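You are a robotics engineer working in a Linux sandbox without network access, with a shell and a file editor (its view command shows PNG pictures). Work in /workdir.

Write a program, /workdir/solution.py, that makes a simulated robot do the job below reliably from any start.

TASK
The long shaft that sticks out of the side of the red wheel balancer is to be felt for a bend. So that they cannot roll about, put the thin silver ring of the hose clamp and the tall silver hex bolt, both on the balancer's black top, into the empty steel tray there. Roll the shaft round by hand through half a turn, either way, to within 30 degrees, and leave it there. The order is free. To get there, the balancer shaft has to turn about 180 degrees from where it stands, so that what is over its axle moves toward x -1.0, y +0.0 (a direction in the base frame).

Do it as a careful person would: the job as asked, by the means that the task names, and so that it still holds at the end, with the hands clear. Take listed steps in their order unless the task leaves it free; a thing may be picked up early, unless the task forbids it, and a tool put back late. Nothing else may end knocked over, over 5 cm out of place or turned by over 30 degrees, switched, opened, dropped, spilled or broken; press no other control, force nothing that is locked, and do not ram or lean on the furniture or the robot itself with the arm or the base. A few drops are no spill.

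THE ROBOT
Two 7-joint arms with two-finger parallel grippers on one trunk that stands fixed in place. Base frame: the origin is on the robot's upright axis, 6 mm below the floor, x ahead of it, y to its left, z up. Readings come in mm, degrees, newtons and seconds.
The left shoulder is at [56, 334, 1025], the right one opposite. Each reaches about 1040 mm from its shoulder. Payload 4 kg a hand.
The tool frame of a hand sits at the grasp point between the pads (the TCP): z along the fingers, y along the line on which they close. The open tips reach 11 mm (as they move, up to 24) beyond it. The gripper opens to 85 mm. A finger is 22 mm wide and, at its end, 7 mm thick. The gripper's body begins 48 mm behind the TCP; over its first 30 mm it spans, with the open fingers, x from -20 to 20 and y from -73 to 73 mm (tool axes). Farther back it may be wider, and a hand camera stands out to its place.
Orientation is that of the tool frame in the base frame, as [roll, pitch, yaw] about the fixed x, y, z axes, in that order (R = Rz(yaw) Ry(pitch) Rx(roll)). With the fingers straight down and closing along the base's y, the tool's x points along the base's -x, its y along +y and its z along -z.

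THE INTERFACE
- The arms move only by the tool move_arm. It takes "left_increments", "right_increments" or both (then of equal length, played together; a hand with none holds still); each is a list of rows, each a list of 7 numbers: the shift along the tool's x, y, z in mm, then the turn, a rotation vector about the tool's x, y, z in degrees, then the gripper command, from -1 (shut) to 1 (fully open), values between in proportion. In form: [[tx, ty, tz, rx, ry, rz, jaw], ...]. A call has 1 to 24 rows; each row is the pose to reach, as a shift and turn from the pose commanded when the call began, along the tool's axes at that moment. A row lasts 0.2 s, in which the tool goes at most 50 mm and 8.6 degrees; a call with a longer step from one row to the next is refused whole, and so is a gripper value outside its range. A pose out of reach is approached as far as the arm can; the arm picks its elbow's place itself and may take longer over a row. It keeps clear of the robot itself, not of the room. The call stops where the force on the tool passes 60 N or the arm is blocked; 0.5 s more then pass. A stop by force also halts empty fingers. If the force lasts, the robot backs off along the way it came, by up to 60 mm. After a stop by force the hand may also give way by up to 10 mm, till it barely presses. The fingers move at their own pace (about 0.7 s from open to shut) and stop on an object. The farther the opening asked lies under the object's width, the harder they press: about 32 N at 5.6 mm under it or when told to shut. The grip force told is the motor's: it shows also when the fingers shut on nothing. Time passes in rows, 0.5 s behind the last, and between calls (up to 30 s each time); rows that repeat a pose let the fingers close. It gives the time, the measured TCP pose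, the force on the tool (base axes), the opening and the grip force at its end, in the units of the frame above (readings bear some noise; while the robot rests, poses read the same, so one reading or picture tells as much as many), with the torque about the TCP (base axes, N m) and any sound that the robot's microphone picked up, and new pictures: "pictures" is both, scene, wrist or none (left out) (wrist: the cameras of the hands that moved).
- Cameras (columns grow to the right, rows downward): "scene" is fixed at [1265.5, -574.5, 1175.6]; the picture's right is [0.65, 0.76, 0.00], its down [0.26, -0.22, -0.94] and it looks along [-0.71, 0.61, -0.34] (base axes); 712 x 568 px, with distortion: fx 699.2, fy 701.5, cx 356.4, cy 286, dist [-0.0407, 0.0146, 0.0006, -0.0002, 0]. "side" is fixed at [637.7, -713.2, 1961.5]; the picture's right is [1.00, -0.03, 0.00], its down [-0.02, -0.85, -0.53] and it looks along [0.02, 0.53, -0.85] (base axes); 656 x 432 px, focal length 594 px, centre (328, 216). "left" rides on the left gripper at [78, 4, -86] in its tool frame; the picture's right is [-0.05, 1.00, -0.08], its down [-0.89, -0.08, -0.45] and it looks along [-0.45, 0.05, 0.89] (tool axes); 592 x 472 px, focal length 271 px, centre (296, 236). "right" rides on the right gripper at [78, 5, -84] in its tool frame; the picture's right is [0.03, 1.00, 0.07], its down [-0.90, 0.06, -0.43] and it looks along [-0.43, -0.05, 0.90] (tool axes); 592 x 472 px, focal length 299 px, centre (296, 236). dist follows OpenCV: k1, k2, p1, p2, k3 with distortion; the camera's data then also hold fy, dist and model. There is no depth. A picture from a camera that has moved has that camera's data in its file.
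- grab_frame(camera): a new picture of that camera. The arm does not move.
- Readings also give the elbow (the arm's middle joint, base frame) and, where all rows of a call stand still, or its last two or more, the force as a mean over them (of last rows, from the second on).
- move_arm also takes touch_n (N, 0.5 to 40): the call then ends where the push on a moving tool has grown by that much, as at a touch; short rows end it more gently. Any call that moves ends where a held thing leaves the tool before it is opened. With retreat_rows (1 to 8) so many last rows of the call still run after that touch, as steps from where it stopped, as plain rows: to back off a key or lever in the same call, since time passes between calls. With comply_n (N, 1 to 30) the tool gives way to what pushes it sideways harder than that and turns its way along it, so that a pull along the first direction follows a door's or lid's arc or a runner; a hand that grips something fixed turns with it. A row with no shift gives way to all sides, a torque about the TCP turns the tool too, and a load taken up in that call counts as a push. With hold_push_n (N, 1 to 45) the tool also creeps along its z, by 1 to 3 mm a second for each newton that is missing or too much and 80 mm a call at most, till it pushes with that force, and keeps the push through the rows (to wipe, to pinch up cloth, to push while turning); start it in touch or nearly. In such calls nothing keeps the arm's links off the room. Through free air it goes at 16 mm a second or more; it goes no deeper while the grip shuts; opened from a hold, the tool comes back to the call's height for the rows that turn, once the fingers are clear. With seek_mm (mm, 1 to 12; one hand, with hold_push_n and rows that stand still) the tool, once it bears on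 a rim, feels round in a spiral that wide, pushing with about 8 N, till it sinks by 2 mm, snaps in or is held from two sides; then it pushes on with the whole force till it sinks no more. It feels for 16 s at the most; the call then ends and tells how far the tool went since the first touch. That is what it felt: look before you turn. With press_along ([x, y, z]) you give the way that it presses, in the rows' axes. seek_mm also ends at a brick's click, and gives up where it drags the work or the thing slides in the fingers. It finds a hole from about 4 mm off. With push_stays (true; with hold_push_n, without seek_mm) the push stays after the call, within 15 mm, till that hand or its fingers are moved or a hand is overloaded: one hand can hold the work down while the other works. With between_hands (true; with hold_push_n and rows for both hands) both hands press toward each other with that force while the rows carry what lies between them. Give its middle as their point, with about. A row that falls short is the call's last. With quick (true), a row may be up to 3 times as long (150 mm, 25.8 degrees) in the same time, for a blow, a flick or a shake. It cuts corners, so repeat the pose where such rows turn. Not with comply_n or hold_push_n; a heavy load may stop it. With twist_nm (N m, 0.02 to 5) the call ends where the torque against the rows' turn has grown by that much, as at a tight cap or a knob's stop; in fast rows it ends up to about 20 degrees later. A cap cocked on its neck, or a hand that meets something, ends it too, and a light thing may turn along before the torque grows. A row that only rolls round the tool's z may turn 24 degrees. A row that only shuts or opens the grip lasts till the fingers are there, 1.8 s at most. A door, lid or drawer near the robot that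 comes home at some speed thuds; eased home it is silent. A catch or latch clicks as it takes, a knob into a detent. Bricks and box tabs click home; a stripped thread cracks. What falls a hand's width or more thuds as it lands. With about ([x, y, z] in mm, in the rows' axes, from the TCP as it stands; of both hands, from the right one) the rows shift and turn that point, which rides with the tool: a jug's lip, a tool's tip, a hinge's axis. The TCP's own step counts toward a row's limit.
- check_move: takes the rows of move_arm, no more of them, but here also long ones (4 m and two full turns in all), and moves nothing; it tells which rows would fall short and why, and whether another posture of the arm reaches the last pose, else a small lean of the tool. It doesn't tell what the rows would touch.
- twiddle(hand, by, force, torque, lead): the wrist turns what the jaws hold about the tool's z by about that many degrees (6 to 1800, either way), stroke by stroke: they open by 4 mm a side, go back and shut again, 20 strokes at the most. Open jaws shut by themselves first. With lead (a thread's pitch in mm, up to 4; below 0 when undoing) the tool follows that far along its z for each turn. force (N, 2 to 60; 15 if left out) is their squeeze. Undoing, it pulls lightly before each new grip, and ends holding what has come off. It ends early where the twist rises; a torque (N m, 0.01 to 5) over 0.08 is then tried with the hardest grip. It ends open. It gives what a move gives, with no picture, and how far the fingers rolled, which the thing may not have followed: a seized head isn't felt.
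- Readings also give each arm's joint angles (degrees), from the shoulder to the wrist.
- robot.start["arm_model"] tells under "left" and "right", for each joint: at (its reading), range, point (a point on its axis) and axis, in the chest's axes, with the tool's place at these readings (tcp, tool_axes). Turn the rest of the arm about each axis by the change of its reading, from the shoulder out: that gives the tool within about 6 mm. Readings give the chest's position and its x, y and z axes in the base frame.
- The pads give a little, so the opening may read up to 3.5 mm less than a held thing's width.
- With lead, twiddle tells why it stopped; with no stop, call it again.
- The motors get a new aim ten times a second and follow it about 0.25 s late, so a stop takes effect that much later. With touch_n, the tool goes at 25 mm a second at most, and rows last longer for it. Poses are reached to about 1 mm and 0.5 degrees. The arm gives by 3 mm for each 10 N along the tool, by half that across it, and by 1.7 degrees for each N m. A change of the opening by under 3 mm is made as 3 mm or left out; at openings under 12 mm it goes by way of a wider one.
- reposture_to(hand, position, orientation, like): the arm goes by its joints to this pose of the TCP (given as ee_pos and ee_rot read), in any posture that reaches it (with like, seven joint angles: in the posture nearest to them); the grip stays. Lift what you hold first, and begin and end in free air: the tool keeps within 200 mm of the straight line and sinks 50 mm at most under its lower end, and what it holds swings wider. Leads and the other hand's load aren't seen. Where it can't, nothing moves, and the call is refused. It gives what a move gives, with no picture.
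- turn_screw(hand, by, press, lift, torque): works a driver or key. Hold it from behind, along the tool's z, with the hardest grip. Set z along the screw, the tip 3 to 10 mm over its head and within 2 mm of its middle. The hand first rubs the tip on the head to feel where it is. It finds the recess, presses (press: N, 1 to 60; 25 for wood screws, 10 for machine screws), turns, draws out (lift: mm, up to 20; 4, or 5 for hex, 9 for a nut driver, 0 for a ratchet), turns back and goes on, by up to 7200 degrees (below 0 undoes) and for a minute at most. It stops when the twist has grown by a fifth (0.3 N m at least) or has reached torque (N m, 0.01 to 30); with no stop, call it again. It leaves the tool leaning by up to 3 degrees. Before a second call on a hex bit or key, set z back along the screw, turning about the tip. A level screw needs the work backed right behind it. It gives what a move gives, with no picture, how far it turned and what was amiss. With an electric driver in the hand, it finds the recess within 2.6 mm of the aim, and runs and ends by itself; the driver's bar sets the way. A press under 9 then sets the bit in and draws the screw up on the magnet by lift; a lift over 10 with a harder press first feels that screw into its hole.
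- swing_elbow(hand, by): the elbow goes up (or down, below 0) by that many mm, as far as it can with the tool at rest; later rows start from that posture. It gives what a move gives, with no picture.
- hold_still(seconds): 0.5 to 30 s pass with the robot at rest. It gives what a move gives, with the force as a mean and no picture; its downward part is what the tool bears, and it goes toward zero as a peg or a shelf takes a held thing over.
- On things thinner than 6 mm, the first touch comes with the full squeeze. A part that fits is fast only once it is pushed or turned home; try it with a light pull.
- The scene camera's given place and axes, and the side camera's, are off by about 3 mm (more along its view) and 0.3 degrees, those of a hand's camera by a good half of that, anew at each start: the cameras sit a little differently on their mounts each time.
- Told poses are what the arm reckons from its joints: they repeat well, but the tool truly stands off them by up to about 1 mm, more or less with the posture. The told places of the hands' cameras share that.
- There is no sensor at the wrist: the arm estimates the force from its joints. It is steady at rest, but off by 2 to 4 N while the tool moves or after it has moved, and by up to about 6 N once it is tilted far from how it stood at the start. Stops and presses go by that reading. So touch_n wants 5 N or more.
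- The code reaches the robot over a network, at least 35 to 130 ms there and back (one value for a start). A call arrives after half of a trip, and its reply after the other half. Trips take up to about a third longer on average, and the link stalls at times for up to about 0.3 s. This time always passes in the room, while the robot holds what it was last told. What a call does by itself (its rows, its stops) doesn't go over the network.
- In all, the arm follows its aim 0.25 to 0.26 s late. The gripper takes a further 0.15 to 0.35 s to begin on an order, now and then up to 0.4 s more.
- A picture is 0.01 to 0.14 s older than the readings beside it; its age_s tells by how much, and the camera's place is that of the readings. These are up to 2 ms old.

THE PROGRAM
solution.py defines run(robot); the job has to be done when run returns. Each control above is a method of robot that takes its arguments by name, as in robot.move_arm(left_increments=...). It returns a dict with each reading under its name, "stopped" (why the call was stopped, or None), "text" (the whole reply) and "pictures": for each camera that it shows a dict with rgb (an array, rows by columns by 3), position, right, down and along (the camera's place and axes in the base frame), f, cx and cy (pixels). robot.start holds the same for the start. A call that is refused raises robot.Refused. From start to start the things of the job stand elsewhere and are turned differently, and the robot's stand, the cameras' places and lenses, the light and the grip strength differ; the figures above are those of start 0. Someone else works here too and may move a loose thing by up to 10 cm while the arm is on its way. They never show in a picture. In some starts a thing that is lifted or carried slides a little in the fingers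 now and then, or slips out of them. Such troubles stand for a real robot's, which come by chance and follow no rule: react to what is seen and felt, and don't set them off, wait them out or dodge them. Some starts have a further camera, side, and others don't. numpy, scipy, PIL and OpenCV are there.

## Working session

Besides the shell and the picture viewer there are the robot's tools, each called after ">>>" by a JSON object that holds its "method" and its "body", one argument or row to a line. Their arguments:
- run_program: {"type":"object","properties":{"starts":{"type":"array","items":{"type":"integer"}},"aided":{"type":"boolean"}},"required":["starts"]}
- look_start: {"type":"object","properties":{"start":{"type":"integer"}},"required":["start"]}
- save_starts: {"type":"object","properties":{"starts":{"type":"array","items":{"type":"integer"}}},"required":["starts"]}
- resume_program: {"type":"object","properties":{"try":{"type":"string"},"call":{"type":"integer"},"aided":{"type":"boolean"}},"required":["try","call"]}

Start 0 reads:
time_s: 0.0
left_ee_pos: [312.7, 570.7, 1077.4]
left_ee_rot: [180.0, 0.0, 180.0]
left_wrist_force: [0.0, 0.0, 0.0]
left_torque: [0.0, 0.0, 0.0]
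left_gripper_width: 85.2
left_grip_force: 0.1
left_joint angles: [-40.7, 5.3, 3.5, 95.1, -0.3, 79.6, -135.7]
left_elbow: [86.0, 359.8, 1444.2]
right_ee_pos: [479.4, -257.9, 1020.3]
right_ee_rot: [179.9, 0.2, 179.9]
right_wrist_force: [0.0, 0.0, 0.0]
right_torque: [0.0, 0.0, 0.0]
right_gripper_width: 85.2
right_grip_force: 0.0
right_joint angles: [-33.0, 33.1, -70.1, 89.1, 31.5, 79.9, 140.2]
right_elbow: [243.1, -460.9, 1381.1]
chest position: [-0.0, 0.0, 1025.0]
chest axes: [[1.0, -0.0002, 0.0], [0.0002, 1.0, 0.0], [0.0, 0.0, 1.0]]
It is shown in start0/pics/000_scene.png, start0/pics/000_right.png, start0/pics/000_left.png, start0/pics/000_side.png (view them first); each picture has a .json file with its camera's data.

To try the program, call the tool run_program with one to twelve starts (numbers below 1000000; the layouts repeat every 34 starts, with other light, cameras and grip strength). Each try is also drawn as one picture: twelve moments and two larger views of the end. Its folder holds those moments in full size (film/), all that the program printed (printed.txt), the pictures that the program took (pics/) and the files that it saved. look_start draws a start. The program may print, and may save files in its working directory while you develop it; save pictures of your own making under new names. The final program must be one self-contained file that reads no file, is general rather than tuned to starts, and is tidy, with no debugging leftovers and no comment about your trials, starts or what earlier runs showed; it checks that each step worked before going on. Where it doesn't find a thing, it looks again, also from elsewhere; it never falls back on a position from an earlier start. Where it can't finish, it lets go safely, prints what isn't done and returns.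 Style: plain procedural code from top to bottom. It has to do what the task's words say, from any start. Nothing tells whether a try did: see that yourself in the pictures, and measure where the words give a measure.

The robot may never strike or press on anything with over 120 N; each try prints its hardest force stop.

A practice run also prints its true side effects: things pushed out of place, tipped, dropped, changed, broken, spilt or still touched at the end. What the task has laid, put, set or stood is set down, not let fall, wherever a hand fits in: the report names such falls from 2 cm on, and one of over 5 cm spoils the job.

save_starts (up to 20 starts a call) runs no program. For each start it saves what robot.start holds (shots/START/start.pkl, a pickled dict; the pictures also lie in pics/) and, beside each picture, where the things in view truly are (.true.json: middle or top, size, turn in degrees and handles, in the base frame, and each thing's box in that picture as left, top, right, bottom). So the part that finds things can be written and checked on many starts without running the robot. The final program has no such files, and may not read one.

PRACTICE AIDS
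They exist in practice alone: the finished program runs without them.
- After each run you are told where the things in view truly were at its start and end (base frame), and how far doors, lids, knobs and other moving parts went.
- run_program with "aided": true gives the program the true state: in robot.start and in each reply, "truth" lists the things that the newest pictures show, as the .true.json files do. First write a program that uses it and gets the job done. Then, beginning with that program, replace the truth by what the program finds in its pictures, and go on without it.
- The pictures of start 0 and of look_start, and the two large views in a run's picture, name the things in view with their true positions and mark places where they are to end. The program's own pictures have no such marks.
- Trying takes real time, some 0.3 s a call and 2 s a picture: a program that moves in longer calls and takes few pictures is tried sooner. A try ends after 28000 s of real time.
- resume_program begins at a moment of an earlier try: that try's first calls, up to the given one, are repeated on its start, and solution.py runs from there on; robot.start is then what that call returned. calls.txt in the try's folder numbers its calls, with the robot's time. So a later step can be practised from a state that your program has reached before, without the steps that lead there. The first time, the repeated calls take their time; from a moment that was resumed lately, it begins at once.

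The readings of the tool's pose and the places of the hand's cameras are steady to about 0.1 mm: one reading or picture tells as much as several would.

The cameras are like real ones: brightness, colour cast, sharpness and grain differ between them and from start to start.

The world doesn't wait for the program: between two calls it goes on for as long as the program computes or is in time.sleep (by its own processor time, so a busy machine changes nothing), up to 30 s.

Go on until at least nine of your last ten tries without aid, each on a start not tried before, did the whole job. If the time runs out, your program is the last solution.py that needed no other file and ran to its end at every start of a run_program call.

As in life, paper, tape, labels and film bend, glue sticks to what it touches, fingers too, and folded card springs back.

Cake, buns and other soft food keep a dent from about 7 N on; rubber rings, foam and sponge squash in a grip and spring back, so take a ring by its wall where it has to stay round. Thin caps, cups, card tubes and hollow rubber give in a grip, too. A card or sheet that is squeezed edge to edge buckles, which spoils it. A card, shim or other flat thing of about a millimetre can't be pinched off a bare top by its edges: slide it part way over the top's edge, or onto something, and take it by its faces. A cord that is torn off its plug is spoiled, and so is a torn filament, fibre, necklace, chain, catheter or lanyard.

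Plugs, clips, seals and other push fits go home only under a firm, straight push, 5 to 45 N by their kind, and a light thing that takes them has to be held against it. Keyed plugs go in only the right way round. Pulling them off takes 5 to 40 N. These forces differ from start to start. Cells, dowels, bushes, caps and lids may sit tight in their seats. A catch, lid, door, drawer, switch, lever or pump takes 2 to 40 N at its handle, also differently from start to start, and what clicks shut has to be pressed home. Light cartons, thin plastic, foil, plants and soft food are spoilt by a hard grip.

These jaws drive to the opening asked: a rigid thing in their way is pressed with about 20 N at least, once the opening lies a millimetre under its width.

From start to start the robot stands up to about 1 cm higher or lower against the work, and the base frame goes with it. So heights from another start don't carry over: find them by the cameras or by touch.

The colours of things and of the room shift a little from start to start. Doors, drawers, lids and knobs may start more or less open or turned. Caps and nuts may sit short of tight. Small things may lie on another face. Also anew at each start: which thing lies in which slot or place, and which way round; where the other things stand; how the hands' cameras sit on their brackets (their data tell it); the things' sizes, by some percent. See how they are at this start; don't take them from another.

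```bash
cd /workdir; ls -laR . | head -50; cat start0/pics/*.json; nproc; python3 -V
```

```text
.:
total 16
drwxr-xr-x  4 agent agent 4096 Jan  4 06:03 .
drwxr-xr-x 22 root  root  4096 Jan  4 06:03 ..
drwxr-xr-x  2 agent agent 4096 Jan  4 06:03 pics
drwxr-xr-x  3 agent agent 4096 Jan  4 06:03 start0

./pics:
total 8
drwxr-xr-x 2 agent agent 4096 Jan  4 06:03 .
drwxr-xr-x 4 agent agent 4096 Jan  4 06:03 ..

./start0:
total 12
drwxr-xr-x 3 agent agent 4096 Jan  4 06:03 .
drwxr-xr-x 4 agent agent 4096 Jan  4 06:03 ..
drwxr-xr-x 2 agent agent 4096 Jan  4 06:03 pics

./start0/pics:
total 1640
drwxr-xr-x 2 agent agent   4096 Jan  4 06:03 .
drwxr-xr-x 3 agent agent   4096 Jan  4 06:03 ..
-rw-r--r-- 1 agent agent    194 Jan  1  1970 000_left.json
-rw-r--r-- 1 agent agent 320366 Jan  1  1970 000_left.png
-rw-r--r-- 1 agent agent    198 Jan  1  1970 000_right.json
-rw-r--r-- 1 agent agent 330750 Jan  1  1970 000_right.png
-rw-r--r-- 1 agent agent    276 Jan  1  1970 000_scene.json
-rw-r--r-- 1 agent agent 574874 Jan  1  1970 000_scene.png
-rw-r--r-- 1 agent agent    197 Jan  1  1970 000_side.json
-rw-r--r-- 1 agent agent 420826 Jan  1  1970 000_side.png
{"position": [235.2, 574.9, 1164.2], "right": [0.0456, 0.996, 0.0764], "down": [0.8914, -0.0751, 0.4469], "along": [0.4509, 0.0478, -0.8914], "f": 270.6, "cx": 296.0, "cy": 236.0, "age_s": 0.05}{"position": [400.6, -252.5, 1105.9], "right": [-0.0343, 0.9973, -0.0652], "down": [0.898, 0.0594, 0.4358], "along": [0.4385, -0.0437, -0.8977], "f": 299.0, "cx": 296.0, "cy": 236.0, "age_s": 0.054}{"position": [1265.5, -574.5, 1175.6], "right": [0.6533, 0.7571, 0.0], "down": [0.2591, -0.2235, -0.9396], "along": [-0.7114, 0.6139, -0.3422], "f": 699.2, "cx": 356.4, "cy": 286.0, "fy": 701.5, "dist": [-0.0407, 0.0146, 0.0006, -0.0002, 0], "model":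 "radial", "age_s": 0.106}{"position": [637.7, -713.2, 1961.5], "right": [0.9996, -0.0289, 0.0], "down": [-0.0245, -0.8465, -0.5318], "along": [0.0154, 0.5316, -0.8469], "f": 593.5, "cx": 328.0, "cy": 216.0, "age_s": 0.089}2
Python 3.13.15
```

View /workdir/start0/pics/000_scene.png

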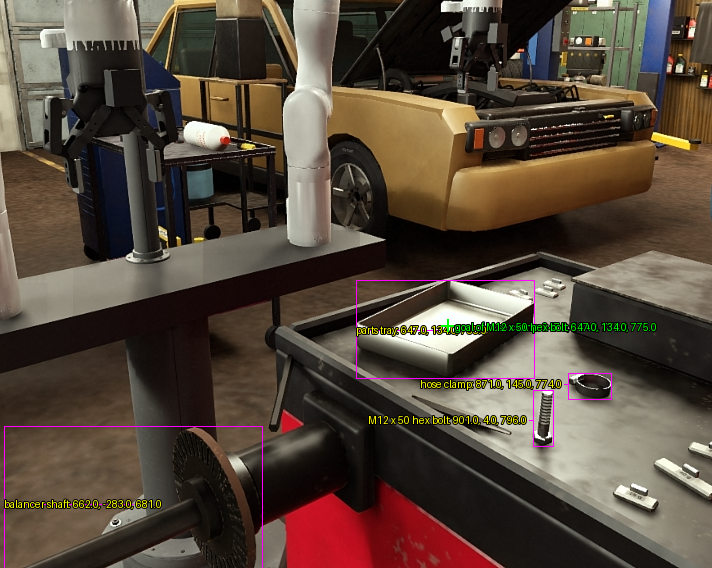

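View /workdir/start0/pics/000_right.png

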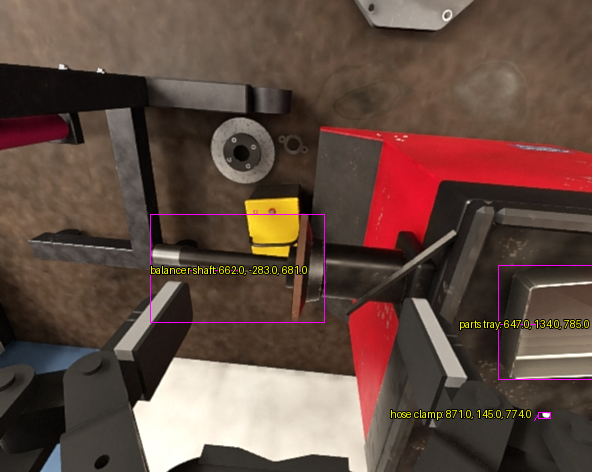

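View /workdir/start0/pics/000_left.png

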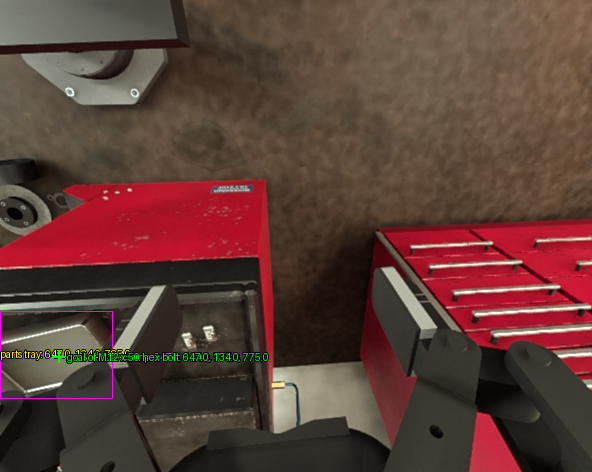

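View /workdir/start0/pics/000_side.png

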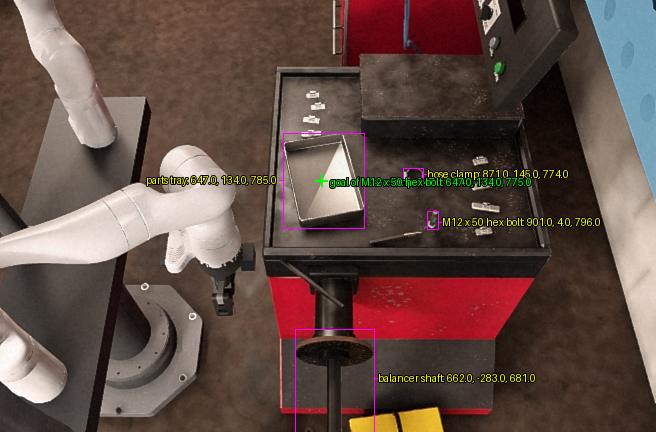

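>>> {"method": "save_starts", "body": {
  "starts": [0,1,2,3,4,5,6,7,8,9,10,11,12,13,14,15,16,17,18,19]
}}

```text
shots/0: start.pkl, pics/000_scene.true.json, pics/000_right.true.json, pics/000_left.true.json, pics/000_side.true.json
shots/1: start.pkl, pics/000_scene.true.json, pics/000_right.true.json, pics/000_left.true.json, pics/000_side.true.json
shots/2: start.pkl, pics/000_scene.true.json, pics/000_right.true.json, pics/000_left.true.json, pics/000_side.true.json
shots/3: start.pkl, pics/000_scene.true.json, pics/000_right.true.json, pics/000_left.true.json, pics/000_side.true.json
shots/4: start.pkl, pics/000_scene.true.json, pics/000_right.true.json, pics/000_left.true.json, pics/000_side.true.json
shots/5: start.pkl, pics/000_scene.true.json, pics/000_right.true.json, pics/000_left.true.json, pics/000_side.true.json
shots/6: start.pkl, pics/000_scene.true.json, pics/000_right.true.json, pics/000_left.true.json, pics/000_side.true.json
shots/7: start.pkl, pics/000_scene.true.json, pics/000_right.true.json, pics/000_left.true.json, pics/000_side.true.json
shots/8: start.pkl, pics/000_scene.true.json, pics/000_right.true.json, pics/000_left.true.json, pics/000_side.true.json
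shots/9: start.pkl, pics/000_scene.true.json, pics/000_right.true.json, pics/000_left.true.json, pics/000_side.true.json
shots/10: start.pkl, pics/000_scene.true.json, pics/000_right.true.json, pics/000_left.true.json, pics/000_side.true.json
shots/11: start.pkl, pics/000_scene.true.json, pics/000_right.true.json, pics/000_left.true.json, pics/000_side.true.json
shots/12: start.pkl, pics/000_scene.true.json, pics/000_right.true.json, pics/000_left.true.json, pics/000_side.true.json
shots/13: start.pkl, pics/000_scene.true.json, pics/000_right.true.json, pics/000_left.true.json, pics/000_side.true.json
shots/14: start.pkl, pics/000_scene.true.json, pics/000_right.true.json, pics/000_left.true.json, pics/000_side.true.json
shots/15: start.pkl, pics/000_scene.true.json, pics/000_right.true.json, pics/000_left.true.json, pics/000_side.true.json
shots/16: start.pkl, pics/000_scene.true.json, pics/000_right.true.json, pics/000_left.true.json, pics/000_side.true.json
shots/17: start.pkl, pics/000_scene.true.json, pics/000_right.true.json, pics/000_left.true.json, pics/000_side.true.json
shots/18: start.pkl, pics/000_scene.true.json, pics/000_right.true.json, pics/000_left.true.json, pics/000_side.true.json
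shots/19: start.pkl, pics/000_scene.true.json, pics/000_right.true.json, pics/000_left.true.json, pics/000_side.true.json
```

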